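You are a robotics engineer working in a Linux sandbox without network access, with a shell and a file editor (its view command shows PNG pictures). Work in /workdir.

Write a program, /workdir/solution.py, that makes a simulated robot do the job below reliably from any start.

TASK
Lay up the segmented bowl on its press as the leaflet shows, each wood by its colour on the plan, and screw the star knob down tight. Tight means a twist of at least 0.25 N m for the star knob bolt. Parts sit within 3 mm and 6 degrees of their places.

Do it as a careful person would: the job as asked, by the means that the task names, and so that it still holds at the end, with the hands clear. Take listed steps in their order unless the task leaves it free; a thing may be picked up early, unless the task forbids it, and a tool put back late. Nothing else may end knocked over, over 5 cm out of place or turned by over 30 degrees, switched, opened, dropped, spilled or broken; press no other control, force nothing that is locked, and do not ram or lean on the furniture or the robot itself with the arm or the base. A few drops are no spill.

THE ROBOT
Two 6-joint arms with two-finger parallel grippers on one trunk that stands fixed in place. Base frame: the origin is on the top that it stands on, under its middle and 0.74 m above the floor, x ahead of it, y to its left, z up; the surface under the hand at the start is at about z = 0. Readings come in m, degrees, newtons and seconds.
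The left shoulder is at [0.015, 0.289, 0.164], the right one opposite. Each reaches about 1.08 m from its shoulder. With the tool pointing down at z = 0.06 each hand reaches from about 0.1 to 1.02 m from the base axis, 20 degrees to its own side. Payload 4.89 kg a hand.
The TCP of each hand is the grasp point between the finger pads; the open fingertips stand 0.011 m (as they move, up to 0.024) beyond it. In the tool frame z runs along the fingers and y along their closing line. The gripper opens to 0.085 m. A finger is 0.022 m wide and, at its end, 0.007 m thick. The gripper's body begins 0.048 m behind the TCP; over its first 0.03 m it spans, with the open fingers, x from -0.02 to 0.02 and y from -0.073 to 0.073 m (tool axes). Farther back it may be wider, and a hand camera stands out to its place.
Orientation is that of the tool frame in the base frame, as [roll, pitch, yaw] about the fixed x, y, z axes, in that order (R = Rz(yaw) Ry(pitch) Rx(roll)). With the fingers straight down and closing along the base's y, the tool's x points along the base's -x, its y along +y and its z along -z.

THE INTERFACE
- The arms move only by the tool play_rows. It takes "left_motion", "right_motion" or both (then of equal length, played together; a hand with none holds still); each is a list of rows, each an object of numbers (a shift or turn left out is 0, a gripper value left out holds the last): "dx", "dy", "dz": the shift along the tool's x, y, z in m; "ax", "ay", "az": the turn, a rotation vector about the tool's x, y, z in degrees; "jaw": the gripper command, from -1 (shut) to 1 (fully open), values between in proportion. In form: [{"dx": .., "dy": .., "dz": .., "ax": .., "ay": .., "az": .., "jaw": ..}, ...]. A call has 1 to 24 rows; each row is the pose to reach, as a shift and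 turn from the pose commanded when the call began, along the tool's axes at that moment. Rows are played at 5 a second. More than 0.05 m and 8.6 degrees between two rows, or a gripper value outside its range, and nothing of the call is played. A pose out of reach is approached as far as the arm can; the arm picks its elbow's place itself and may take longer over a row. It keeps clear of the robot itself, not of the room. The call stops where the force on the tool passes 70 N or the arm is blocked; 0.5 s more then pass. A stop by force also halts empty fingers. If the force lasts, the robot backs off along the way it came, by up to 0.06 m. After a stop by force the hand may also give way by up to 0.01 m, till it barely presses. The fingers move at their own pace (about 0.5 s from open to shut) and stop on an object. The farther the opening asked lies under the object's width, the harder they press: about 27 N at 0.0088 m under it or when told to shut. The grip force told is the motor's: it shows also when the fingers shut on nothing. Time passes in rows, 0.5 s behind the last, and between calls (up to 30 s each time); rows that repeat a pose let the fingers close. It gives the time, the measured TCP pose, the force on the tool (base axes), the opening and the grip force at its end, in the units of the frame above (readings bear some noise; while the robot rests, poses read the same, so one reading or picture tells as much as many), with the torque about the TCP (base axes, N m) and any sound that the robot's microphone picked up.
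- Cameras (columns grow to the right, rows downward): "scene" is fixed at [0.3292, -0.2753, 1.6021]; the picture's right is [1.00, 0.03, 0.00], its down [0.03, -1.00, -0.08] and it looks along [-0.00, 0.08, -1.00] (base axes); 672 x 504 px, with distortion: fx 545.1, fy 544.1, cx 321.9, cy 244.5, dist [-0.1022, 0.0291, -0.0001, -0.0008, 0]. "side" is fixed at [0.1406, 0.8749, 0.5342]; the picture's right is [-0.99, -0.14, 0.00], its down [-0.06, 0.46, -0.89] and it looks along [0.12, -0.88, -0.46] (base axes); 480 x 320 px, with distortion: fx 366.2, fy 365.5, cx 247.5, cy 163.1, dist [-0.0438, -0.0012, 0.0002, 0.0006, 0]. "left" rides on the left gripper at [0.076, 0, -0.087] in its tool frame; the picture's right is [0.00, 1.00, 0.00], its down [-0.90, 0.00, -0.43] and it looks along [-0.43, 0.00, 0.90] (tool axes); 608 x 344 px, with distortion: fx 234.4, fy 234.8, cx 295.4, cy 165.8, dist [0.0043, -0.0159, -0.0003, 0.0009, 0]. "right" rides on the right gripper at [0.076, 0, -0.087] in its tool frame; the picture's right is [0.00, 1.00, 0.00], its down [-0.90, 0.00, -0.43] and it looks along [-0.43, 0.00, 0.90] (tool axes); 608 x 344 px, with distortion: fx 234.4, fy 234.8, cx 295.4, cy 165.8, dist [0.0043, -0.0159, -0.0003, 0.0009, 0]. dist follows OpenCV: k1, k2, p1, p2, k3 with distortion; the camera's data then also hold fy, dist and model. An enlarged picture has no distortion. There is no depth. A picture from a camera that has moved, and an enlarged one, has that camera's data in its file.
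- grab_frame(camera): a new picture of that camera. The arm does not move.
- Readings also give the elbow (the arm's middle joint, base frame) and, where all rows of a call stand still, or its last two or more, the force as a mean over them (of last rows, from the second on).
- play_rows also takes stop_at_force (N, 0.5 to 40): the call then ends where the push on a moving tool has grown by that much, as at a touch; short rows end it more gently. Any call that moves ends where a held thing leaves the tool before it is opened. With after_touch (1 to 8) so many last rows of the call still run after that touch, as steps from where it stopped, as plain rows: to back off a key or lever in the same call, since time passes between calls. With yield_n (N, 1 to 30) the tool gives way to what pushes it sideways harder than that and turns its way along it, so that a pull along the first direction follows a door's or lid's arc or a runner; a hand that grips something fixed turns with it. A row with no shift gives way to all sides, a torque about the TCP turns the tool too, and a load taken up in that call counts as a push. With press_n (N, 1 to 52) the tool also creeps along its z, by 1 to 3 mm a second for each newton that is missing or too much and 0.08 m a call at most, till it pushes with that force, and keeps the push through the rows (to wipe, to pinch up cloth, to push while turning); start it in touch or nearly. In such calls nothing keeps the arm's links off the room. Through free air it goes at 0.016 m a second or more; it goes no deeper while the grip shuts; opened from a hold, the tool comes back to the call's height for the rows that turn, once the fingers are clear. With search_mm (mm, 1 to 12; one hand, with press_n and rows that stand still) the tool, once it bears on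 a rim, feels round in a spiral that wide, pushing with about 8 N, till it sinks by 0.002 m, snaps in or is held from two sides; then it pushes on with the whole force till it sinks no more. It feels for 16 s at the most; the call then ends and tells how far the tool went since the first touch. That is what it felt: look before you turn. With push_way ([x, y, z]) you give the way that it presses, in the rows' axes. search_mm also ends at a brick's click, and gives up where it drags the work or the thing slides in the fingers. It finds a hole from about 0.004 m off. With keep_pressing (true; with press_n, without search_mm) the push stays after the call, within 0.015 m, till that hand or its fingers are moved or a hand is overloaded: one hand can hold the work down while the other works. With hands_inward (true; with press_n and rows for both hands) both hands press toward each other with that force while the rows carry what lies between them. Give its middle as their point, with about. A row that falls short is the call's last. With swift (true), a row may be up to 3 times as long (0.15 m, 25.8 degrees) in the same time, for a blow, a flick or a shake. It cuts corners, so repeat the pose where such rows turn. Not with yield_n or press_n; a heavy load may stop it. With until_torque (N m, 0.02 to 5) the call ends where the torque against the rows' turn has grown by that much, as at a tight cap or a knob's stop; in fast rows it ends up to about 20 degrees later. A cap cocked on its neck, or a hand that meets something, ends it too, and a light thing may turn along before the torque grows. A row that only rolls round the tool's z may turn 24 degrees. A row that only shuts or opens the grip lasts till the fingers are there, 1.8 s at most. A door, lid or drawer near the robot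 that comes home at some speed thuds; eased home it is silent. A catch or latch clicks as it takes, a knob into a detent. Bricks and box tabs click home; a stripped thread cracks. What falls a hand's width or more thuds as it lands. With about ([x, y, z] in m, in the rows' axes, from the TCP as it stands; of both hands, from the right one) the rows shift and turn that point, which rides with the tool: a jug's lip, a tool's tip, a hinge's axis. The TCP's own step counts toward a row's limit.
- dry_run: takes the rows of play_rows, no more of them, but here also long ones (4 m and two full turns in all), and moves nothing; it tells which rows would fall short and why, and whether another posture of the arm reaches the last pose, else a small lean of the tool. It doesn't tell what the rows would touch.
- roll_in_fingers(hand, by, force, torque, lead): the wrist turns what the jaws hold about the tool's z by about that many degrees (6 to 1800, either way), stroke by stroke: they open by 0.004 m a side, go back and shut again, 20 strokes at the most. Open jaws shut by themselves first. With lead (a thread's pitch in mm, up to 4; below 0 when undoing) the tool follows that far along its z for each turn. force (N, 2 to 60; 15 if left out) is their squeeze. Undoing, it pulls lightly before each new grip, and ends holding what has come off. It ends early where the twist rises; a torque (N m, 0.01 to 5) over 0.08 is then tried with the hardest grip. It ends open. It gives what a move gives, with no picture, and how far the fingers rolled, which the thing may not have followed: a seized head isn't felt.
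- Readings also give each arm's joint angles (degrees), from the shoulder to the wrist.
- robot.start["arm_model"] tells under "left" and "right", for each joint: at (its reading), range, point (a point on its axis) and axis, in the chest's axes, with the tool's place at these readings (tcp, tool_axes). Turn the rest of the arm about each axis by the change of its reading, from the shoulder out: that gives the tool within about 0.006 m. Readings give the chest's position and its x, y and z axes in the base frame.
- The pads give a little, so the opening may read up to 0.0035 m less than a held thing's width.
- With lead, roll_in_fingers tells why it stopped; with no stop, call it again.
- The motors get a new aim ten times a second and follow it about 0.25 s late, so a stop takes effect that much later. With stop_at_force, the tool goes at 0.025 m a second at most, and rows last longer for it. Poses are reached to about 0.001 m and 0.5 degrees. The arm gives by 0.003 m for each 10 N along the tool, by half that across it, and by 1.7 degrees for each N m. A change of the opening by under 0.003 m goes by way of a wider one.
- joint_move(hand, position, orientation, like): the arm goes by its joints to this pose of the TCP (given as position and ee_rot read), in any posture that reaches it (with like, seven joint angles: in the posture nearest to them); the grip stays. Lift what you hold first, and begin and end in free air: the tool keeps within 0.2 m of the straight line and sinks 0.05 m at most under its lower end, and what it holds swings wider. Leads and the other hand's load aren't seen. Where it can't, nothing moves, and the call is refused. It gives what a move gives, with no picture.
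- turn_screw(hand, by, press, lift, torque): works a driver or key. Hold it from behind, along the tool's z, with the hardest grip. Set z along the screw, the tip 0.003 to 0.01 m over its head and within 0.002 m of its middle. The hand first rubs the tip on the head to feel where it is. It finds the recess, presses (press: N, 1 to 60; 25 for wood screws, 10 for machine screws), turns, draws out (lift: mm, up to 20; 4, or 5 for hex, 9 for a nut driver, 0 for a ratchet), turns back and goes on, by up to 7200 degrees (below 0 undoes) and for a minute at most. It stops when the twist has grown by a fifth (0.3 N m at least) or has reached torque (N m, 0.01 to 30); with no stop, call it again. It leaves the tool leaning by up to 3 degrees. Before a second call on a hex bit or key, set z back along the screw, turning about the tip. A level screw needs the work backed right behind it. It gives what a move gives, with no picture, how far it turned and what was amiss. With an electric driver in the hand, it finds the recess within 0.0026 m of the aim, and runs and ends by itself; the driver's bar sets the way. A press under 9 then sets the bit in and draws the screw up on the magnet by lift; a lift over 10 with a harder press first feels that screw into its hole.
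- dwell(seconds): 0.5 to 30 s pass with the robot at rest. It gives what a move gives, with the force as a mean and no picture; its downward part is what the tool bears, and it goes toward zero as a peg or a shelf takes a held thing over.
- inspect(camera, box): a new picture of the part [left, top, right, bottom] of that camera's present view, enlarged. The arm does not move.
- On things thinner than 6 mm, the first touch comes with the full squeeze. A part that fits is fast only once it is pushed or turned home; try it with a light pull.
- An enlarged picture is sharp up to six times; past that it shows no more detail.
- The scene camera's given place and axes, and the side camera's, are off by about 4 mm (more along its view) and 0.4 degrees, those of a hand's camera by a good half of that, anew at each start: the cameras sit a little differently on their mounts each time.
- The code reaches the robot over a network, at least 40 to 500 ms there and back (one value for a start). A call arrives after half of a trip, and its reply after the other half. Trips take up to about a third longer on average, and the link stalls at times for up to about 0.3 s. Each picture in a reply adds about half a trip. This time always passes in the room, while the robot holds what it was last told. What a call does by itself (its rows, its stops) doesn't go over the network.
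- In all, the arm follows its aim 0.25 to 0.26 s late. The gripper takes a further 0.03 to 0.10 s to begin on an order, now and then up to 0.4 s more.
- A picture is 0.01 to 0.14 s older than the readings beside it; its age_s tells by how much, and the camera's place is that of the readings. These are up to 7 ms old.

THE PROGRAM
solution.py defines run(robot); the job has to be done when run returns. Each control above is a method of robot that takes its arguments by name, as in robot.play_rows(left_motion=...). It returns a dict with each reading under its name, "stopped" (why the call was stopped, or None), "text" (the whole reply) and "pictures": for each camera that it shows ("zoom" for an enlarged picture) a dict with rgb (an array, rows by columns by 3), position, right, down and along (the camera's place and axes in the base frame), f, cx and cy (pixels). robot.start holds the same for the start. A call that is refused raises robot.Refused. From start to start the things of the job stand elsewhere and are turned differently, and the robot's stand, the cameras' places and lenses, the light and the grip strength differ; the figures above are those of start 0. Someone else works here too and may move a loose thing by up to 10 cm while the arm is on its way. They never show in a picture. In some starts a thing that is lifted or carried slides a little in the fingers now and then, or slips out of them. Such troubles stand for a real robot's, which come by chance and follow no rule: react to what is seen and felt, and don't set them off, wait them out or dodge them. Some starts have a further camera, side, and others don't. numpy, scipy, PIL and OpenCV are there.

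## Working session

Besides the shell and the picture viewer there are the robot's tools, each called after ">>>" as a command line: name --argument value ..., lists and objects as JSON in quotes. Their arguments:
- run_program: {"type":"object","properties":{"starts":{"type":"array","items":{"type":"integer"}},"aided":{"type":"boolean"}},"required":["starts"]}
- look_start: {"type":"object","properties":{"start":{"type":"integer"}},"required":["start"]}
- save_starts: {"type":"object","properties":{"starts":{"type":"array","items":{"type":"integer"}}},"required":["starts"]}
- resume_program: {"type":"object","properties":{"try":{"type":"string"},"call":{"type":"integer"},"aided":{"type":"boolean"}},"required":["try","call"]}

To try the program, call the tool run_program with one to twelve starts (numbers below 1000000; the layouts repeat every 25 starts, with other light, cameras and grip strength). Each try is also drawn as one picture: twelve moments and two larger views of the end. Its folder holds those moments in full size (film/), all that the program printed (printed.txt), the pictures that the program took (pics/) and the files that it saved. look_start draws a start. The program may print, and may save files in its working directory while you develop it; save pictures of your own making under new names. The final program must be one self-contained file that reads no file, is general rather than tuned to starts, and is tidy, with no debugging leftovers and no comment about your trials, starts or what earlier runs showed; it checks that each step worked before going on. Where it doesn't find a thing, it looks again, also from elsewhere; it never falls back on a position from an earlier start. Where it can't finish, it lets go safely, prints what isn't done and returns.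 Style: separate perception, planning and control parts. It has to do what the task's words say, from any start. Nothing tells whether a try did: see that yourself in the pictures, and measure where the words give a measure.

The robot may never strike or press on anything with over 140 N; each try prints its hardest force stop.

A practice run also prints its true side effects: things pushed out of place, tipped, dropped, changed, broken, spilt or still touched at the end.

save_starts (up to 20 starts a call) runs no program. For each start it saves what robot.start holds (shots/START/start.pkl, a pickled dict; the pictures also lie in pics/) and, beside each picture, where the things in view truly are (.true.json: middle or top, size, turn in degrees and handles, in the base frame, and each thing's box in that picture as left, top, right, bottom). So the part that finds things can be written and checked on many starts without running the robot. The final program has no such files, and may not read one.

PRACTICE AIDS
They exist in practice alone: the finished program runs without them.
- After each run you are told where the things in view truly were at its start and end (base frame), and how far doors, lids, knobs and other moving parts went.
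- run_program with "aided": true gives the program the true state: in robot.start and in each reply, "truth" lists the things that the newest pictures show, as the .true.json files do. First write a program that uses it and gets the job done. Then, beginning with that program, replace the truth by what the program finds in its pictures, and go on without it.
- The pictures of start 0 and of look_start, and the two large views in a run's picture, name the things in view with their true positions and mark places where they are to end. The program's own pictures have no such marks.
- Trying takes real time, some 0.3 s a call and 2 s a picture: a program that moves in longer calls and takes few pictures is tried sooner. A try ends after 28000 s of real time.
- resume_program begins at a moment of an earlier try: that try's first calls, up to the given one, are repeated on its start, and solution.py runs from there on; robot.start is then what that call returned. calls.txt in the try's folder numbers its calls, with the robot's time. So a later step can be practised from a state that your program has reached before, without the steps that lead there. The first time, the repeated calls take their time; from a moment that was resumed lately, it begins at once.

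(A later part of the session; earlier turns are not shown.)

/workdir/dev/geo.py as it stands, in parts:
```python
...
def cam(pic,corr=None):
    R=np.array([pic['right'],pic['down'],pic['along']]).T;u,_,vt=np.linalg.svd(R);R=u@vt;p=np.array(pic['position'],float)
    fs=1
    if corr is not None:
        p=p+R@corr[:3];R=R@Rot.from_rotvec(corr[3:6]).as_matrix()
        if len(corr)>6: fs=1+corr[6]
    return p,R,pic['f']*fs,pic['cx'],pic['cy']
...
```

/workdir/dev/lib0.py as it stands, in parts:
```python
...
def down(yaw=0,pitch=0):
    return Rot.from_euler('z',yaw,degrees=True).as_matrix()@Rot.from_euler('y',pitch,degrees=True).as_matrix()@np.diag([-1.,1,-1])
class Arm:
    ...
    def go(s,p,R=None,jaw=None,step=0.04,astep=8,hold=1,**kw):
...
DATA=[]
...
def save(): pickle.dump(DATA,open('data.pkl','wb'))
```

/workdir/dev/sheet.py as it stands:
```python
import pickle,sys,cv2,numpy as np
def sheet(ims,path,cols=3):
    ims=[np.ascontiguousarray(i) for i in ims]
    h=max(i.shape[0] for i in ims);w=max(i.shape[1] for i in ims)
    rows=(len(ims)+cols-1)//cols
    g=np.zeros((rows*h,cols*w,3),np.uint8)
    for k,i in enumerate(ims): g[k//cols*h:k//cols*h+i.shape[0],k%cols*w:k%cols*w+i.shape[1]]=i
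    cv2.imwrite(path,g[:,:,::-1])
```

View /workdir/dev/a.png

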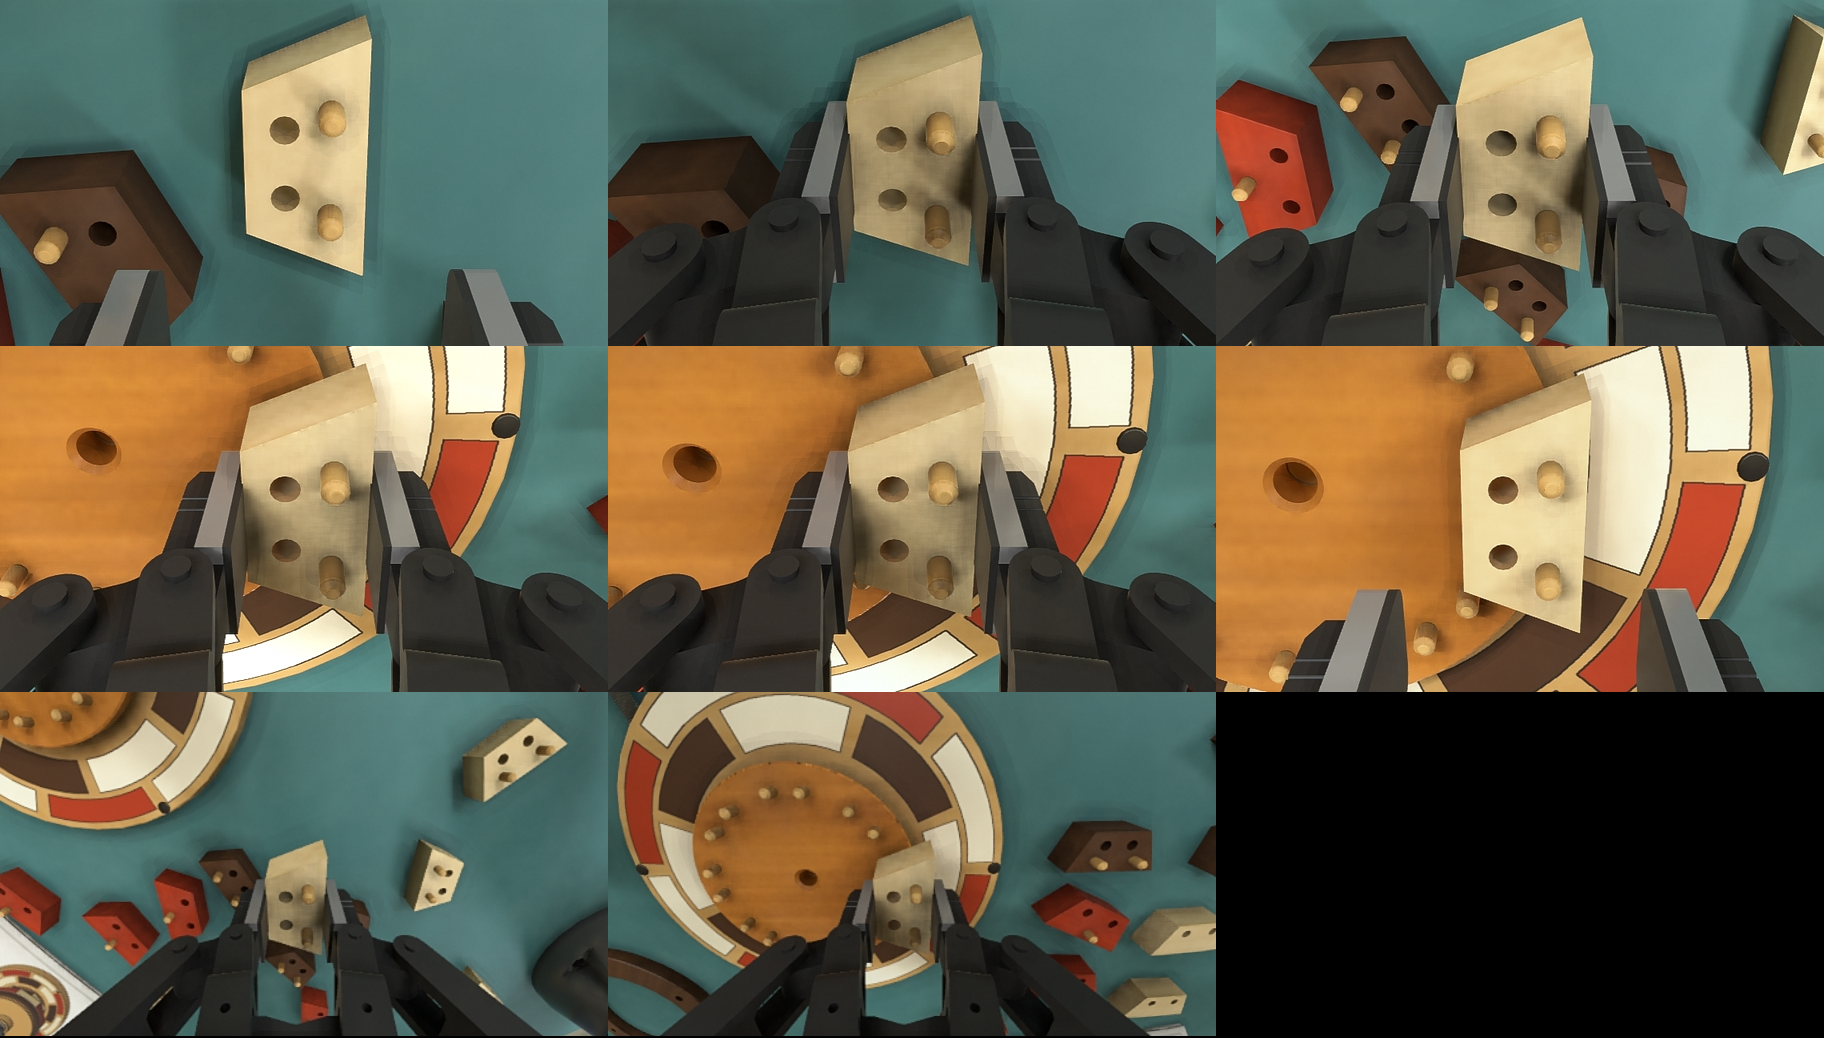

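```bash
cd /workdir; cat > dev/kin0.py <<'E'
def fk(side,q):
    j1,j2,j4,j5,j6,j7=np.radians(q);z=np.array([0,0,1.]);f=np.array([np.cos(j1),np.sin(j1),0]);s=np.cross(z,f)
    ph=j2+j4-j5;n=np.sin(ph)*f+np.cos(ph)*z;u=np.cross(s,n);zt=np.cos(j6)*s-np.sin(j6)*n
    p=np.array([.06,-.42,.164])+.425*(np.sin(j2)*f+np.cos(j2)*z)+.392*(np.sin(j2+j4)*f+np.cos(j2+j4)*z)+.134*s+.1*u+.242*zt
    x=-u*np.cos(j7)-np.cross(zt,u)*np.sin(j7);R=np.c_[x,np.cross(zt,x),zt]
    if side=='left':
        M=np.diag([1,-1,1.]);p=M@p;R=M@R@M
    return p,R
def joints(A): return np.delete(A.last[A.name+'_joint angles'],2)
def jgo(A,q):
    q0=joints(A);q=np.array(q,float);n=int(abs(q-q0).max()/25)+1
    for k in range(1,n+1): A.go(*fk(A.name,q0+(q-q0)*k/n),hold=0)
    print('jgo',q,joints(A))
def dry(A,poses):
    rows=[dict(zip(['dx','dy','dz','ax','ay','az'],map(float,np.r_[A.R.T@(np.array(p)-A.p),Rot.from_matrix(A.R.T@R).as_rotvec(degrees=True)]))) for p,R in poses]
    return A.robot.dry_run(**{A.name+'_motion':rows})
E
cat dev/lib0.py dev/kin0.py > solution.py; cat >> solution.py <<'E'
np.set_printoptions(suppress=True,precision=4,linewidth=170)
def full(robot,c,tag):
    DATA.append(dict(tag=tag,hand=c,pic=robot.grab_frame(camera=c)['pictures'][c]))
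def zoom(robot,c,box,tag):
    DATA.append(dict(tag=tag,hand=c,pic=robot.inspect(camera=c,box=box)['pictures']['zoom']))
def run(robot):
    L=Arm(robot,'left');R=Arm(robot,'right')
    for A in(L,R): print(fk(A.name,joints(A)),A.p)
    R.go([0.45,-0.12,0.22],down(90,0),jaw=0.06);
    L.go([0.45,0.2,0.33],down(0,0));L.go([0.45,0.2,0.22],down(-90,-60));full(robot,'left','grip');zoom(robot,'left',[170,0,420,180],'grip')
    R.go([0.45,-0.12,0.22],down(0,0));zoom(robot,'left',[170,60,420,240],'grip');full(robot,'left','grip')
    L.go([0.45,0.25,0.33],down(0,0))
    jgo(L,[-160,-15,95,80,90,0])
    R.go([0.30,0.0,0.3],down(180,0));R.go([0.22,0.0,0.22],down(180,-20));full(robot,'right','post')
    R.go([0.2,0.15,0.25],down(180,0));R.go([0.12,0.2,0.2],down(250,-30)) ;full(robot,'right','post')
    R.go([0.25,0.15,0.25],down(180,0));R.go([0.25,0.15,0.25],down(90,0))
    for p in [(0.098,0.287),(0.189,0.403),(0.007,0.262),(0.1,0.03),(0.067,0.093),(0.05,0.287),(0.05,0.31),(0.08,0),(0.15,-0.2),(0.2,-0.25),(0.3,-0.4),(0.25,-0.4)]:
        for yaw in (0,90,170):
            r=dry(R,[([0.25,0.15,0.25],down(yaw)),([p[0],p[1],0.25],down(yaw)),([p[0],p[1],0.13],down(yaw)),([p[0],p[1],0.03],down(yaw))]);print(p,yaw,r['text'],[k for k in r if k not in('text','pictures','stopped')])
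    R.go([0.4,-0.1,0.3],down(0,0))
    jgo(R,[-160,-15,95,80,90,0])
    full(robot,'scene','park');full(robot,'side','park');full(robot,'right','park');full(robot,'left','park')
    save()
E
```

```text
(no output)
```

>>> run_program --starts '[1]'

```text
start 1: the program ran to its end; ended at 82 s after 73 calls; force stops 0; side effects: none; picture: runs/007_start1/film.png
truly, at the start (base frame, m): short cream segment middle [0.151, 0.143, 0.016], turned 15.0 degrees; short brown segment middle [0.298, 0.236, 0.016], turned -114.0 degrees; short cream segment middle [0.204, 0.392, 0.016], turned 110.0 degrees; short brown segment middle [0.366, 0.254, 0.016], turned -77.0 degrees; short cream segment middle [0.217, 0.217, 0.016], turned -117.0 degrees; short brown segment middle [0.367, 0.145, 0.016], turned -89.0 degrees; short cream segment middle [0.311, 0.141, 0.016], turned 64.0 degrees; short brown segment middle [0.277, 0.355, 0.016], turned 147.0 degrees; long red segment middle [0.426, 0.151, 0.016], turned -116.0 degrees; long cream segment middle [0.531, 0.257, 0.011], turned -92.0 degrees; long red segment middle [0.384, 0.343, 0.016], turned -115.0 degrees; long cream segment middle [0.373, 0.442, 0.011], turned 6.0 degrees; long red segment middle [0.559, 0.077, 0.016], turned -77.0 degrees; long cream segment middle [0.444, 0.245, 0.011], turned -88.0 degrees; long red segment middle [0.495, 0.149, 0.016], turned -92.0 degrees; long cream segment middle [0.488, 0.428, 0.011], turned -24.0 degrees
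truly, at the end (base frame, m): short cream segment middle [0.151, 0.143, 0.016], turned 15.0 degrees; short brown segment middle [0.298, 0.236, 0.016], turned -114.0 degrees; short cream segment middle [0.204, 0.392, 0.016], turned 110.0 degrees; short brown segment middle [0.366, 0.254, 0.016], turned -77.0 degrees; short cream segment middle [0.217, 0.217, 0.016], turned -117.0 degrees; short brown segment middle [0.367, 0.145, 0.016], turned -89.0 degrees; short cream segment middle [0.311, 0.141, 0.016], turned 64.0 degrees; short brown segment middle [0.277, 0.355, 0.016], turned 147.0 degrees; long red segment middle [0.426, 0.151, 0.016], turned -116.0 degrees; long cream segment middle [0.531, 0.257, 0.011], turned -92.0 degrees; long red segment middle [0.384, 0.343, 0.016], turned -115.0 degrees; long cream segment middle [0.373, 0.442, 0.011], turned 6.0 degrees; long red segment middle [0.559, 0.077, 0.016], turned -77.0 degrees; long cream segment middle [0.444, 0.245, 0.011], turned -88.0 degrees; long red segment middle [0.495, 0.149, 0.016], turned -92.0 degrees; long cream segment middle [0.488, 0.428, 0.011], turned -24.0 degrees
ot's body; short by 0.011 m and 0.0 degrees; no clear posture reaches the last pose from here; it does with the tool turned by [-15.0, 1.0, 0.0] degrees about the base axes) ['right hand would fall short']
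(0.2, -0.25) 90 right hand would fall short: row 4 (row 4: the arm would meet the robot's body; short by 0.096 m and 0.0 degrees; another posture of the arm reaches the last pose) ['right hand would fall short']
(0.2, -0.25) 170 right hand would fall short: row 4 (row 4: the arm would meet the robot's body; short by 0.044 m and 0.0 degrees; another posture of the arm reaches the last pose) ['right hand would fall short']
(0.3, -0.4) 0 right hand would fall short: row 4 (row 4: the arm would meet the robot's body; short by 0.062 m and 0.0 degrees; no clear posture reaches the last pose from here; it does with the tool turned by [-10.0, 11.0, 0.0] degrees about the base axes) ['right hand would fall short']
(0.3, -0.4) 90 right hand would fall short: row 4 (row 4: the arm would meet the robot's body; short by 0.036 m and 0.0 degrees; no clear posture reaches the last pose from here; it does with the tool turned by [-11.0, -10.0, 0.0] degrees about the base axes) ['right hand would fall short']
(0.3, -0.4) 170 right hand would fall short: row 2, 3, 4 (row 2: joint 6 at its end (1 is at the shoulder); short by 0.099 m and 0.0 degrees; no clear posture reaches the last pose from here; it does with the tool turned by [-13.0, -8.0, 0.0] degrees about the base axes) ['right hand would fall short']
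(0.25, -0.4) 0 right hand would fall short: row 2, 3, 4 (row 2: the arm would meet the robot's body; short by 0.03 m and 0.0 degrees; no clear posture reaches the last pose from here; it does with the tool turned by [-20.0, 22.0, 0.0] degrees about the base axes) ['right hand would fall short']
(0.25, -0.4) 90 right hand would fall short: row 2, 3, 4 (row 2: the arm would meet the robot's body; short by 0.044 m and 0.0 degrees; no clear posture reaches the last pose from here; it does with the tool turned by [-15.0, 1.0, 0.0] degrees about the base axes) ['right hand would fall short']
(0.25, -0.4) 170 right hand would fall short: row 2, 3, 4 (row 2: joint 6 at its end (1 is at the shoulder); short by 0.102 m and 0.0 degrees; no clear posture reaches the last pose from here; it does with the tool turned by [-15.0, 3.0, 0.0] degrees about the base axes) ['right hand would fall short']
jgo [-160.  -15.   95.   80.   90.    0.] [-164.4   -9.9   93.5   82.    90.3   -1.2]
```

```bash
cd /workdir; cut -c1-250 runs/007_start1/printed.txt | sed 's/right hand would fall short//g; s/the arm would meet the robot.s//; s/degrees about the base axes//'; cd dev; python3 - <<'E'
from geo import *
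D=pickle.load(open('../runs/007_start1/data.pkl','rb'))
sheet([d['pic']['rgb'] for d in D[:6]],'a.png');sheet([d['pic']['rgb'] for d in D[6:]],'b.png',2)
E
```

```text
(array([0.4946, 0.3369, 0.3507]), array([[-1.,  0.,  0.],
       [ 0.,  1., -0.],
       [-0., -0., -1.]])) [0.4945 0.3366 0.351 ]
(array([ 0.585 , -0.1804,  0.2812]), array([[-1.,  0., -0.],
       [ 0.,  1.,  0.],
       [ 0.,  0., -1.]])) [ 0.5846 -0.1801  0.2815]
jgo [-160.  -15.   95.   80.   90.    0.] [-159.8  -14.9   95.    80.2   90.     0.3]
(0.098, 0.287) 0 : row 4 (row 4: the arm would meet the other arm; short by 0.063 m and 0.0 degrees; no clear posture reaches the last pose from here; it does with the tool turned by [22.0, 20.0, 1.0] degrees about the base
(0.098, 0.287) 90 every row is in reach ['every row is in reach']
(0.098, 0.287) 170 : row 4 (row 4:  body; short by 0.023 m and 0.0 degrees; no clear posture reaches the last pose from here; it does with the tool turned by [29.0, -7.0, 1.0] degrees about the
(0.189, 0.403) 0 : row 2, 3, 4 (row 2: the arm would meet the other arm; short by 0.086 m and 0.0 degrees; no clear posture reaches the last pose from here; it does with the tool turned by [2.0, 30.0, 0.0] degrees about the
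(0.189, 0.403) 90 : row 2, 3, 4 (row 2: the arm would meet the other arm; short by 0.09 m and 0.0 degrees; no clear posture reaches the last pose from here; it does with the tool turned by [1.0, 15.0, 0.0] degrees about the
(0.189, 0.403) 170 : row 2, 3, 4 (row 2: the arm would meet the other arm; short by 0.085 m and 0.0 degrees; another posture of the arm reaches the last pose) ['']
(0.007, 0.262) 0 : row 4 (row 4:  body; short by 0.021 m and 0.0 degrees; no clear posture reaches the last pose from here; it does with the tool turned by [11.0, 10.0, 0.0] degrees about the b
(0.007, 0.262) 90 every row is in reach ['every row is in reach']
(0.007, 0.262) 170 : row 4 (row 4:  body; short by 0.016 m and 0.0 degrees; no clear posture reaches the last pose from here; it does with the tool turned by [15.0, -3.0, 0.0] degrees about the
(0.1, 0.03) 0 every row is in reach ['every row is in reach']
(0.1, 0.03) 90 every row is in reach ['every row is in reach']
(0.1, 0.03) 170 every row is in reach ['every row is in reach']
(0.067, 0.093) 0 every row is in reach ['every row is in reach']
(0.067, 0.093) 90 every row is in reach ['every row is in reach']
(0.067, 0.093) 170 every row is in reach ['every row is in reach']
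(0.05, 0.287) 0 : row 3, 4 (row 3: the arm would meet the other arm; short by 0.01 m and 0.0 degrees; no clear posture reaches the last pose from here) ['']
(0.05, 0.287) 90 : row 4 (row 4: the arm would meet the other arm; short by 0.05 m and 0.0 degrees; no clear posture reaches the last pose from here; it does with the tool turned by [1.0, 15.0, 0.0] degrees about the base a
(0.05, 0.287) 170 : row 3, 4 (row 3: the arm would meet the other arm; short by 0.006 m and 0.0 degrees; no clear posture reaches the last pose from here) ['']
(0.05, 0.31) 0 : row 3, 4 (row 3: the arm would meet the other arm; short by 0.06 m and 0.0 degrees; no clear posture reaches the last pose from here) ['']
(0.05, 0.31) 90 : row 3, 4 (row 3: the arm would meet the other arm; short by 0.005 m and 0.0 degrees; no clear posture reaches the last pose from here) ['']
(0.05, 0.31) 170 : row 3, 4 (row 3: the arm would meet the other arm; short by 0.059 m and 0.0 degrees; no clear posture reaches the last pose from here) ['']
(0.08, 0) 0 : row 3, 4 (row 3:  body; short by 0.056 m and 0.0 degrees; no clear posture reaches the last pose from here; it does with the tool turned by [-30.0, 2.0, -1.0] degrees about the ba
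(0.08, 0) 90 : row 4 (row 4:  body; short by 0.066 m and 0.0 degrees; no clear posture reaches the last pose from here) ['']
(0.08, 0) 170 every row is in reach ['every row is in reach']
(0.15, -0.2) 0 : row 4 (row 4:  body; short by 0.025 m and 0.0 degrees; no clear posture reaches the last pose from here; it does with the tool turned by [-15.0, 1.0, 0.0] degrees about the bas
(0.15, -0.2) 90 : row 4 (row 4:  body; short by 0.025 m and 0.0 degrees; no clear posture reaches the last pose from here; it does with the tool turned by [-1.0, -15.0, 0.0] degrees about the b
(0.15, -0.2) 170 : row 4 (row 4:  body; short by 0.026 m and 0.0 degrees; no clear posture reaches the last pose from here; it does with the tool turned by [8.0, -13.0, 0.0] degrees about the b
(0.2, -0.25) 0 : row 3, 4 (row 3:  body; short by 0.011 m and 0.0 degrees; no clear posture reaches the last pose from here; it does with the tool turned by [-15.0, 1.0, 0.0] degrees about the 
(0.2, -0.25) 90 : row 4 (row 4:  body; short by 0.096 m and 0.0 degrees; another posture of the arm reaches the last pose) ['']
(0.2, -0.25) 170 : row 4 (row 4:  body; short by 0.044 m and 0.0 degrees; another posture of the arm reaches the last pose) ['']
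(0.3, -0.4) 0 : row 4 (row 4:  body; short by 0.062 m and 0.0 degrees; no clear posture reaches the last pose from here; it does with the tool turned by [-10.0, 11.0, 0.0] degrees about the bas
(0.3, -0.4) 90 : row 4 (row 4:  body; short by 0.036 m and 0.0 degrees; no clear posture reaches the last pose from here; it does with the tool turned by [-11.0, -10.0, 0.0] degrees about the b
(0.3, -0.4) 170 : row 2, 3, 4 (row 2: joint 6 at its end (1 is at the shoulder); short by 0.099 m and 0.0 degrees; no clear posture reaches the last pose from here; it does with the tool turned by [-13.0, -8.0, 0.0] degrees
(0.25, -0.4) 0 : row 2, 3, 4 (row 2:  body; short by 0.03 m and 0.0 degrees; no clear posture reaches the last pose from here; it does with the tool turned by [-20.0, 22.0, 0.0] degrees about t
(0.25, -0.4) 90 : row 2, 3, 4 (row 2:  body; short by 0.044 m and 0.0 degrees; no clear posture reaches the last pose from here; it does with the tool turned by [-15.0, 1.0, 0.0] degrees about 
(0.25, -0.4) 170 : row 2, 3, 4 (row 2: joint 6 at its end (1 is at the shoulder); short by 0.102 m and 0.0 degrees; no clear posture reaches the last pose from here; it does with the tool turned by [-15.0, 3.0, 0.0] degrees
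jgo [-160.  -15.   95.   80.   90.    0.] [-164.4   -9.9   93.5   82.    90.3   -1.2]
```

View /workdir/dev/a.png

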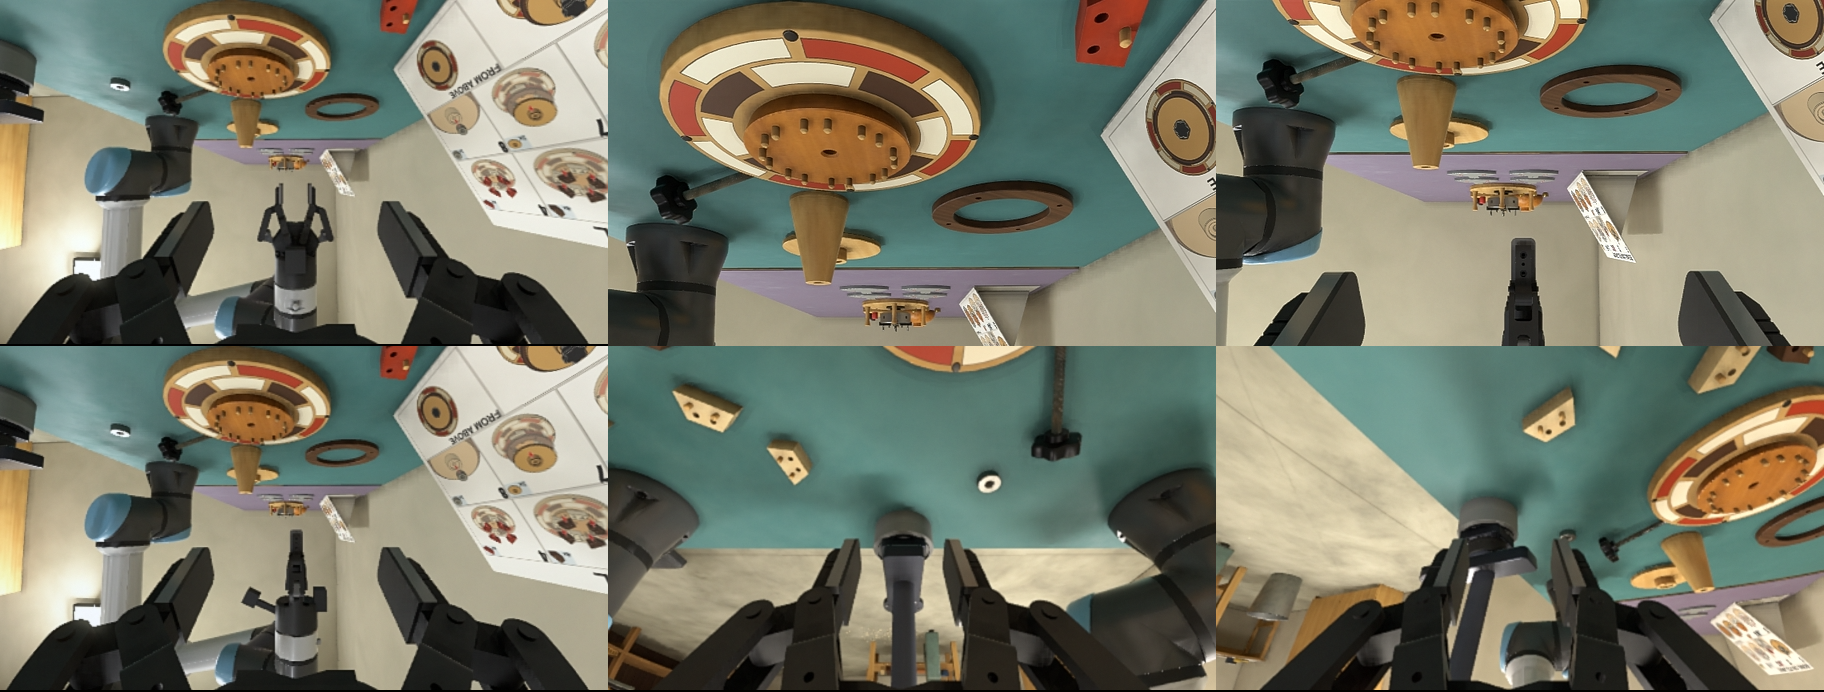

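View /workdir/dev/b.png

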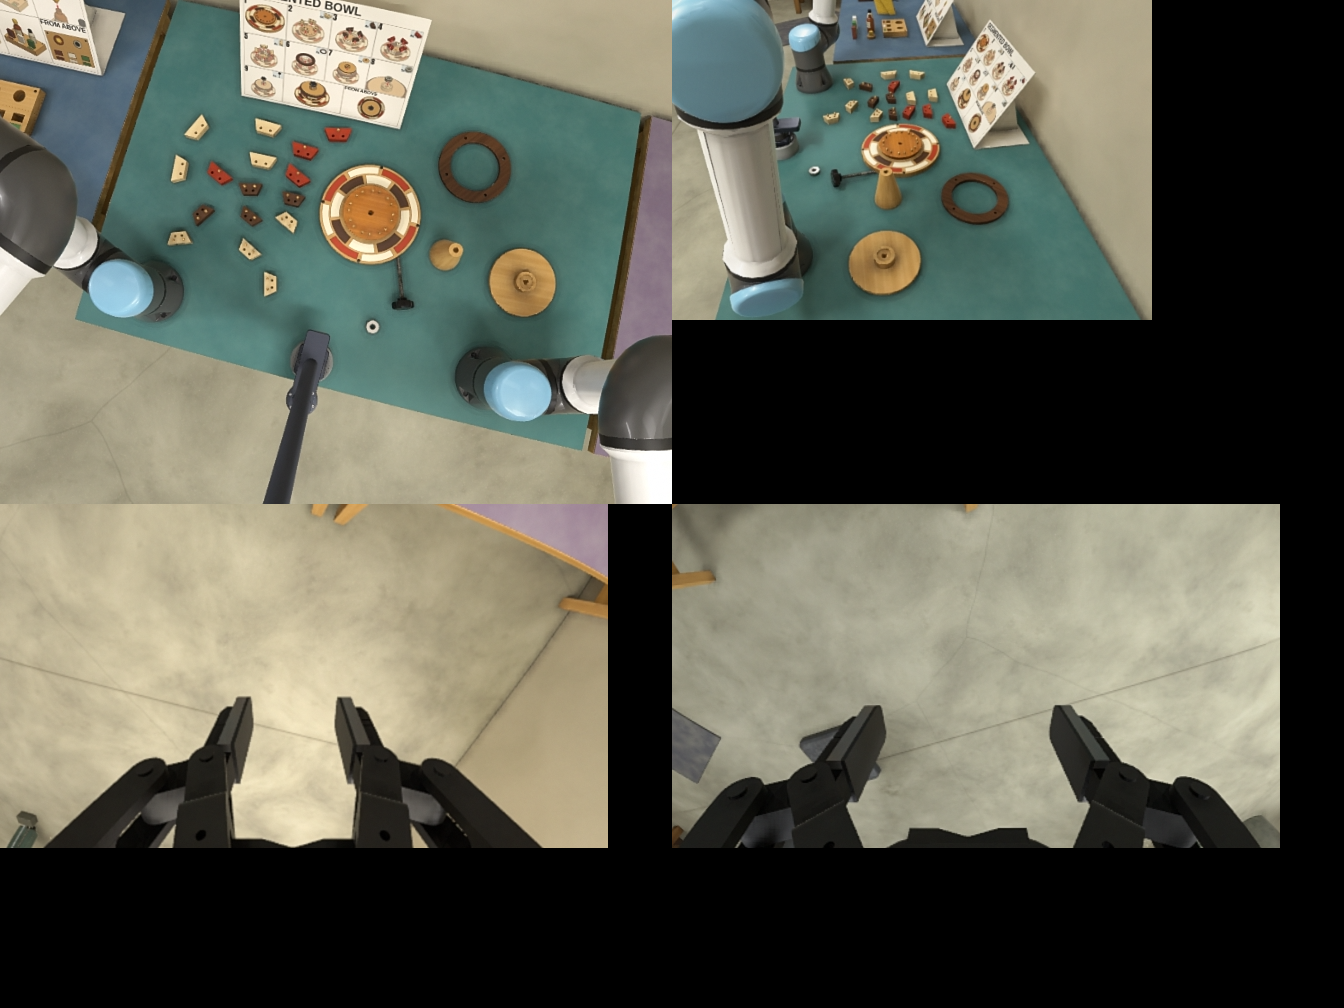

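```bash
cd /workdir; cat dev/lib0.py dev/kin0.py > solution.py; cat >> solution.py <<'E'
import re
def ok(A,p,R,via):
    r=dry(A,[(via,R),(np.array(p)-R[:,2]*0.12,R),(p,R)]);t=r['text']
    DATA.append((A.name,np.array(p),R,A.last[A.name+'_finger_gap'],t))
    return 'every row' in t
def run(robot):
    L=Arm(robot,'left');R=Arm(robot,'right')
    jgo(L,[-10,-15,95,80,90,0]);jgo(L,[-160,15,85,100,90,0])
    for gap in (0.045,0.085):
        R.go([0.25,0.1,0.25],down(45),jaw=gap/0.0425-1,hold=3)
        for b in ((-100,-70,-35,-5) if gap<0.05 else (-70,)):
            s=''
            for rel in (0,30,60,90,120,150,180,-30,-60,-90,-120,-150):
                yaw=b+180+rel
                if yaw>200: yaw-=360
                if yaw<-100: s+=' --- ';continue
                lo,hi=0.10,0.18
                for k in range(4):
                    m=(lo+hi)/2;p=[.06+m*np.cos(np.radians(b)),.42+m*np.sin(np.radians(b)),0.029]
                    if ok(R,p,down(yaw),[0.25,0.1,0.25]): hi=m
                    else: lo=m
                s+=' %d:%.0f'%(rel,hi*1000)
            print(gap,b,s)
    R.go([0.35,-0.2,0.25],down(0),jaw=0.06,hold=3)
    for b in (-20,40,85):
        s=''
        for rel in (0,60,120,-60,-120):
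            lo,hi=0.18,0.34
            for k in range(5):
                m=(lo+hi)/2;p=[.06+m*np.cos(np.radians(b)),-.42+m*np.sin(np.radians(b)),0.029]
                if ok(R,p,down(b+rel),[.06+.35*np.cos(np.radians(b)),-.42+.35*np.sin(np.radians(b)),0.25]): hi=m
                else: lo=m
            s+=' %d:%.0f'%(rel,hi*1000)
        print('own',b,s)
    for b in (0,50,90):
        s=''
        for rel in (0,45,90,135,180):
            lo,hi=0.05,0.17
            for k in range(4):
                m=(lo+hi)/2;p=[m*np.cos(np.radians(b)),m*np.sin(np.radians(b)),0.029]
                if ok(R,p,down(rel),[0.25,0.1,0.25]): hi=m
                else: lo=m
            s+=' %d:%.0f'%(rel,hi*1000)
        print('post',b,s)
    save()
E
```

```text
(no output)
```

>>> run_program --starts '[1]'

```text
start 1: the program ran to its end; ended at 124 s after 358 calls; force stops 0; side effects: none; picture: runs/008_start1/film.png
truly, at the start (base frame, m): short cream segment middle [0.151, 0.143, 0.016], turned 15.0 degrees; short brown segment middle [0.298, 0.236, 0.016], turned -114.0 degrees; short cream segment middle [0.204, 0.392, 0.016], turned 110.0 degrees; short brown segment middle [0.366, 0.254, 0.016], turned -77.0 degrees; short cream segment middle [0.217, 0.217, 0.016], turned -117.0 degrees; short brown segment middle [0.367, 0.145, 0.016], turned -89.0 degrees; short cream segment middle [0.311, 0.141, 0.016], turned 64.0 degrees; short brown segment middle [0.277, 0.355, 0.016], turned 147.0 degrees; long red segment middle [0.426, 0.151, 0.016], turned -116.0 degrees; long cream segment middle [0.531, 0.257, 0.011], turned -92.0 degrees; long red segment middle [0.384, 0.343, 0.016], turned -115.0 degrees; long cream segment middle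 [0.373, 0.442, 0.011], turned 6.0 degrees; long red segment middle [0.559, 0.077, 0.016], turned -77.0 degrees; long cream segment middle [0.444, 0.245, 0.011], turned -88.0 degrees; long red segment middle [0.495, 0.149, 0.016], turned -92.0 degrees; long cream segment middle [0.488, 0.428, 0.011], turned -24.0 degrees
truly, at the end (base frame, m): short cream segment middle [0.151, 0.143, 0.016], turned 15.0 degrees; short brown segment middle [0.298, 0.236, 0.016], turned -114.0 degrees; short cream segment middle [0.204, 0.392, 0.016], turned 110.0 degrees; short brown segment middle [0.366, 0.254, 0.016], turned -77.0 degrees; short cream segment middle [0.217, 0.217, 0.016], turned -117.0 degrees; short brown segment middle [0.367, 0.145, 0.016], turned -89.0 degrees; short cream segment middle [0.311, 0.141, 0.016], turned 64.0 degrees; short brown segment middle [0.277, 0.355, 0.016], turned 147.0 degrees; long red segment middle [0.426, 0.151, 0.016], turned -116.0 degrees; long cream segment middle [0.531, 0.257, 0.011], turned -92.0 degrees; long red segment middle [0.384, 0.343, 0.016], turned -115.0 degrees; long cream segment middle [0.373, 0.442, 0.011], turned 6.0 degrees; long red segment middle [0.559, 0.077, 0.016], turned -77.0 degrees; long cream segment middle [0.444, 0.245, 0.011], turned -88.0 degrees; long red segment middle [0.495, 0.149, 0.016], turned -92.0 degrees; long cream segment middle [0.488, 0.428, 0.011], turned -24.0 degrees
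jgo [-10. -15.  95.  80.  90.   0.] [-10.  -15.5  95.4  80.3  89.8  -0.3]
jgo [-160.   15.   85.  100.   90.    0.] [-159.9   15.2   84.7  100.    89.9   -0.3]
0.045 -100  0:130 30:135 60:155 90:165 120:165 ---  180:180 -30:135 -60:160 -90:165 -120:150 -150:160
0.045 -70  0:130 30:140 60:160 90:160 ---  150:160 180:180 -30:135 -60:145 -90:165 -120:160 -150:160
0.045 -35  0:135 30:135 ---  ---  120:160 150:170 180:175 -30:135 -60:160 -90:165 -120:145 -150:160
0.045 -5  0:145 ---  ---  90:160 120:160 150:175 180:180 -30:145 -60:150 -90:160 -120:160 -150:165
0.085 -70  0:130 30:140 60:170 90:180 ---  150:160 180:180 -30:135 -60:160 -90:180 -120:170 -150:160
own -20  0:250 60:250 120:245 -60:245 -120:245
own 40  0:250 60:245 120:245 -60:250 -120:245
own 85  0:245 60:250 120:340 -60:250 -120:250
post 0  0:110 45:88 90:95 135:88 180:73
post 50  0:88 45:118 90:80 135:95 180:88
post 90  0:170 45:170 90:170 135:170 180:170
```

```bash
cd /workdir/dev; cat > m4.py <<'E'
from geo import *
import json
for i in range(20):
    T=json.load(open(f'../shots/{i}/pics/000_scene.true.json'))['things']
    for t in T:
        d=np.array(t['centre'][:2])-[.06,.42];r=np.linalg.norm(d)
        if r<0.185:
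            b=np.degrees(np.arctan2(d[1],d[0]));print(i,t['name'],round(r*1000),round(b),'rel',round((t['yaw']-b+90)%180-90))
D=pickle.load(open('../runs/007_start1/data.pkl','rb'))
def ray(p,uv):
    K=np.array([[p['f'],0,p['cx']],[0,p.get('fy',p['f']),p['cy']],[0,0,1]])
    x,y=cv2.undistortPoints(np.array([[uv]],float),K,np.array(p.get('dist',np.zeros(5))))[0,0]
    d=np.array(p['along'])+x*np.array(p['right'])+y*np.array(p['down']);return np.array(p['position']),d/np.linalg.norm(d)
def tri(*a):
    A=[];b=[]
    for p,uv in a:
        o,d=ray(p,uv);M=np.eye(3)-np.outer(d,d);A.append(M);b.append(M@o)
    x,res=np.linalg.lstsq(np.vstack(A),np.concatenate(b))[:2];return (x*1000).round(),np.sqrt(res)*1000
sc,sd=D[6]['pic'],D[7]['pic'];h=json.load(open('../runs/004_start1/pics/003_right.json'))
print('leaf br',tri((sc,(400,128)),(sd,(975-672,146))))
print('leaf bl',tri((sc,(241,96)),(sd,(947-672,70))))
print('leaf tr',tri((sc,(431,19)),(sd,(1035-672,71)),(h,(153,227))))
print('leaf tl',tri((sd,(990-672,21)),(h,(517,223))))
print('vase top',tri((sc,(456,249)),(sd,(886-672,172)),(D[2]['pic'],(1425-1216,167))))
print('post front',tri((sc,(319,333)),(sd,(800-672,122)),(D[5]['pic'],(1532-1216,558-346))))
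print('post rod',tri((sc,(310,362)),(D[5]['pic'],(1482-1216,572-346))))
print('post top',tri((sc,(311,361)),(D[5]['pic'],(1488-1216,528-346))))
p=D[3]['pic']
for n,uv in dict(cam=(250,596-346),cam2=(242,596-346),box=(320,597-346),box2=(327,608-346),box3=(320,585-346),tip=(296,531-346),w1=(276,640-346),w2=(319,640-346),k1=(286,585-346),k2=(306,585-346)).items():
    o,d=ray(p,uv);P=o+d*(-.12-o[1])/d[1];print(n,(P-[.45,-.12,.22])*1000)
p=D[0]['pic']
for n,uv in dict(tip=(279,184),k1=(259,238),k2=(332,238),k3=(265,212),k4=(325,212),b1=(274,262),b2=(318,262)).items():
    o,d=ray(p,uv);P=o+d*(-.12-o[1])/d[1];print(n,(P-[.45,-.12,.22])*1000)
sheet([cv2.resize(D[k]['pic']['rgb'][170:344,210:390],None,fx=4,fy=4,interpolation=cv2.INTER_CUBIC) for k in (0,3)],'a.png',2)
E
python3 m4.py
```

```text
0 short cream segment 138 -74 rel 60
1 short cream segment 147 -11 rel -59
2 short cream segment 140 -66 rel -18
3 short cream segment 167 -109 rel -75
4 short cream segment 150 -79 rel 7
5 short brown segment 179 -7 rel 64
7 short cream segment 145 -21 rel 11
7 short cream segment 141 -75 rel 43
8 short brown segment 175 -32 rel 86
9 short brown segment 166 6 rel -69
10 short cream segment 139 -44 rel -21
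11 short brown segment 130 -8 rel 64
12 short brown segment 181 -15 rel -51
15 short cream segment 157 -50 rel -86
16 short cream segment 157 -53 rel -25
18 short cream segment 133 -94 rel -65
19 short cream segment 156 -3 rel -47
19 short cream segment 145 -67 rel -17
leaf br (array([616., -72.,  15.]), array([1.13]))
leaf bl (array([584., 325.,  78.]), array([16.54]))
leaf tr (array([762., -66., 268.]), array([2.98]))
leaf tl (array([752., 349., 264.]), array([4.53]))
vase top (array([ 327., -254.,  108.]), array([4.08]))
post front (array([ 72.,   2., 103.]), array([6.08]))
post rod (array([  1.,   5., 108.]), array([9.58]))
post top (array([-1.,  1., 29.]), array([2.53]))
cam [-82.67   0.    97.27]
cam2 [-97.17   0.    97.29]
box [44.02  0.   98.86]
box2 [ 56.46   0.   118.15]
box3 [44.2   0.   77.65]
tip [  0.67   0.   -19.88]
w1 [-35.13   0.   173.78]
w2 [ 41.59   0.   173.63]
k1 [-17.52   0.    77.72]
k2 [18.8   0.   77.68]
tip [-30.67   0.   -21.58]
k1 [-66.52   0.    76.13]
k2 [66.1   0.   75.99]
k3 [-56.07   0.    29.52]
k4 [53.88  0.   29.45]
b1 [-38.96   0.   118.42]
b2 [ 40.35   0.   118.31]
```

View /workdir/dev/a.png

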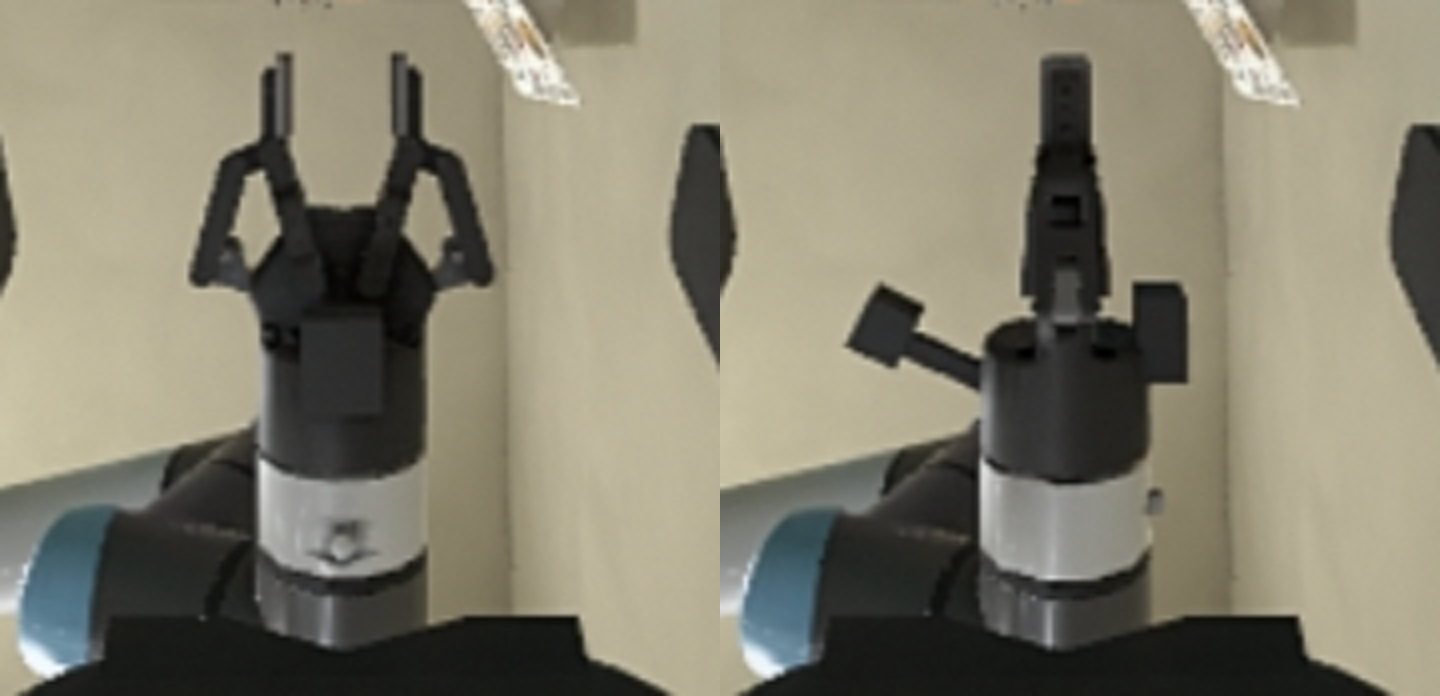

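```bash
cd /workdir/dev; cat > m5.py <<'E'
from geo import *
D=pickle.load(open('../runs/005_start1/data.pkl','rb'));q,g,C,dl=pickle.load(open('cal1.pkl','rb'))
for h in('left','right'):
  for corr in (None,C[h]):
    o=[]
    for d in D:
        if d['hand']!=h: continue
        R=Rot.from_euler('xyz',d['last'][h+'_ee_rot'],degrees=True).as_matrix();p=np.array(d['last'][h+'_position']);c=cam(d['pic'],corr)
        o.append(np.r_[R.T@(c[0]-p)*1000,Rot.from_matrix(R.T@c[1]).as_euler('zyx',degrees=True)])
    print(h,np.mean(o,0),np.std(o,0))
for i in range(8):
    s=pickle.load(open(f'../shots/{i}/start.pkl','rb'));o=[]
    for h in('left','right'):
        R=Rot.from_euler('xyz',s[h+'_ee_rot'],degrees=True).as_matrix();p=np.array(s[h+'_position']);c=cam(s['pictures'][h])
        o+=[np.r_[R.T@(c[0]-p)*1000,Rot.from_matrix(R.T@c[1]).as_euler('zyx',degrees=True)]]
    print(i,*o)
E
python3 m5.py
```

```text
left [ 75.78   0.35 -87.37  89.99 -25.47  -0.01] [0.79 0.85 0.2  0.04 0.06 0.08]
left [ 74.45   0.19 -86.81  89.84 -25.35  -0.17] [0.79 0.85 0.2  0.04 0.06 0.08]
right [ 75.56   0.15 -86.8   89.99 -25.48  -0.06] [0.26 0.33 0.17 0.04 0.07 0.07]
right [ 74.86   0.64 -84.18  89.65 -25.37  -0.25] [0.26 0.33 0.17 0.04 0.07 0.07]
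0 [ 75.6    1.5  -87.8   89.97 -25.55  -0.  ] [ 75.8    0.6  -86.8   89.97 -25.54  -0.02]
1 [ 75.3    1.2  -87.2   90.02 -25.44  -0.04] [ 75.5    0.4  -86.9   90.01 -25.44  -0.07]
2 [ 74.3    0.4  -87.7   89.98 -25.49  -0.09] [ 75.45   0.05 -86.93  90.01 -25.45  -0.03]
3 [ 76.7    0.   -87.7   90.02 -25.58   0.12] [ 76.2   -0.05 -86.7   90.04 -25.6    0.16]
4 [ 76.6   -0.8  -87.5   90.1  -25.56   0.  ] [ 76.1   -0.5  -86.8   90.09 -25.57   0.02]
5 [ 77.1    0.2  -87.7   90.08 -25.52  -0.01] [ 76.2   -0.   -86.8   90.09 -25.56  -0.07]
6 [ 77.1    0.8  -87.4   90.02 -25.39   0.08] [ 77.2    0.2  -86.1   90.01 -25.4    0.07]
7 [ 76.6   -0.9  -87.6   89.99 -25.47   0.01] [ 76.    -0.3  -86.8   89.98 -25.47  -0.01]
```

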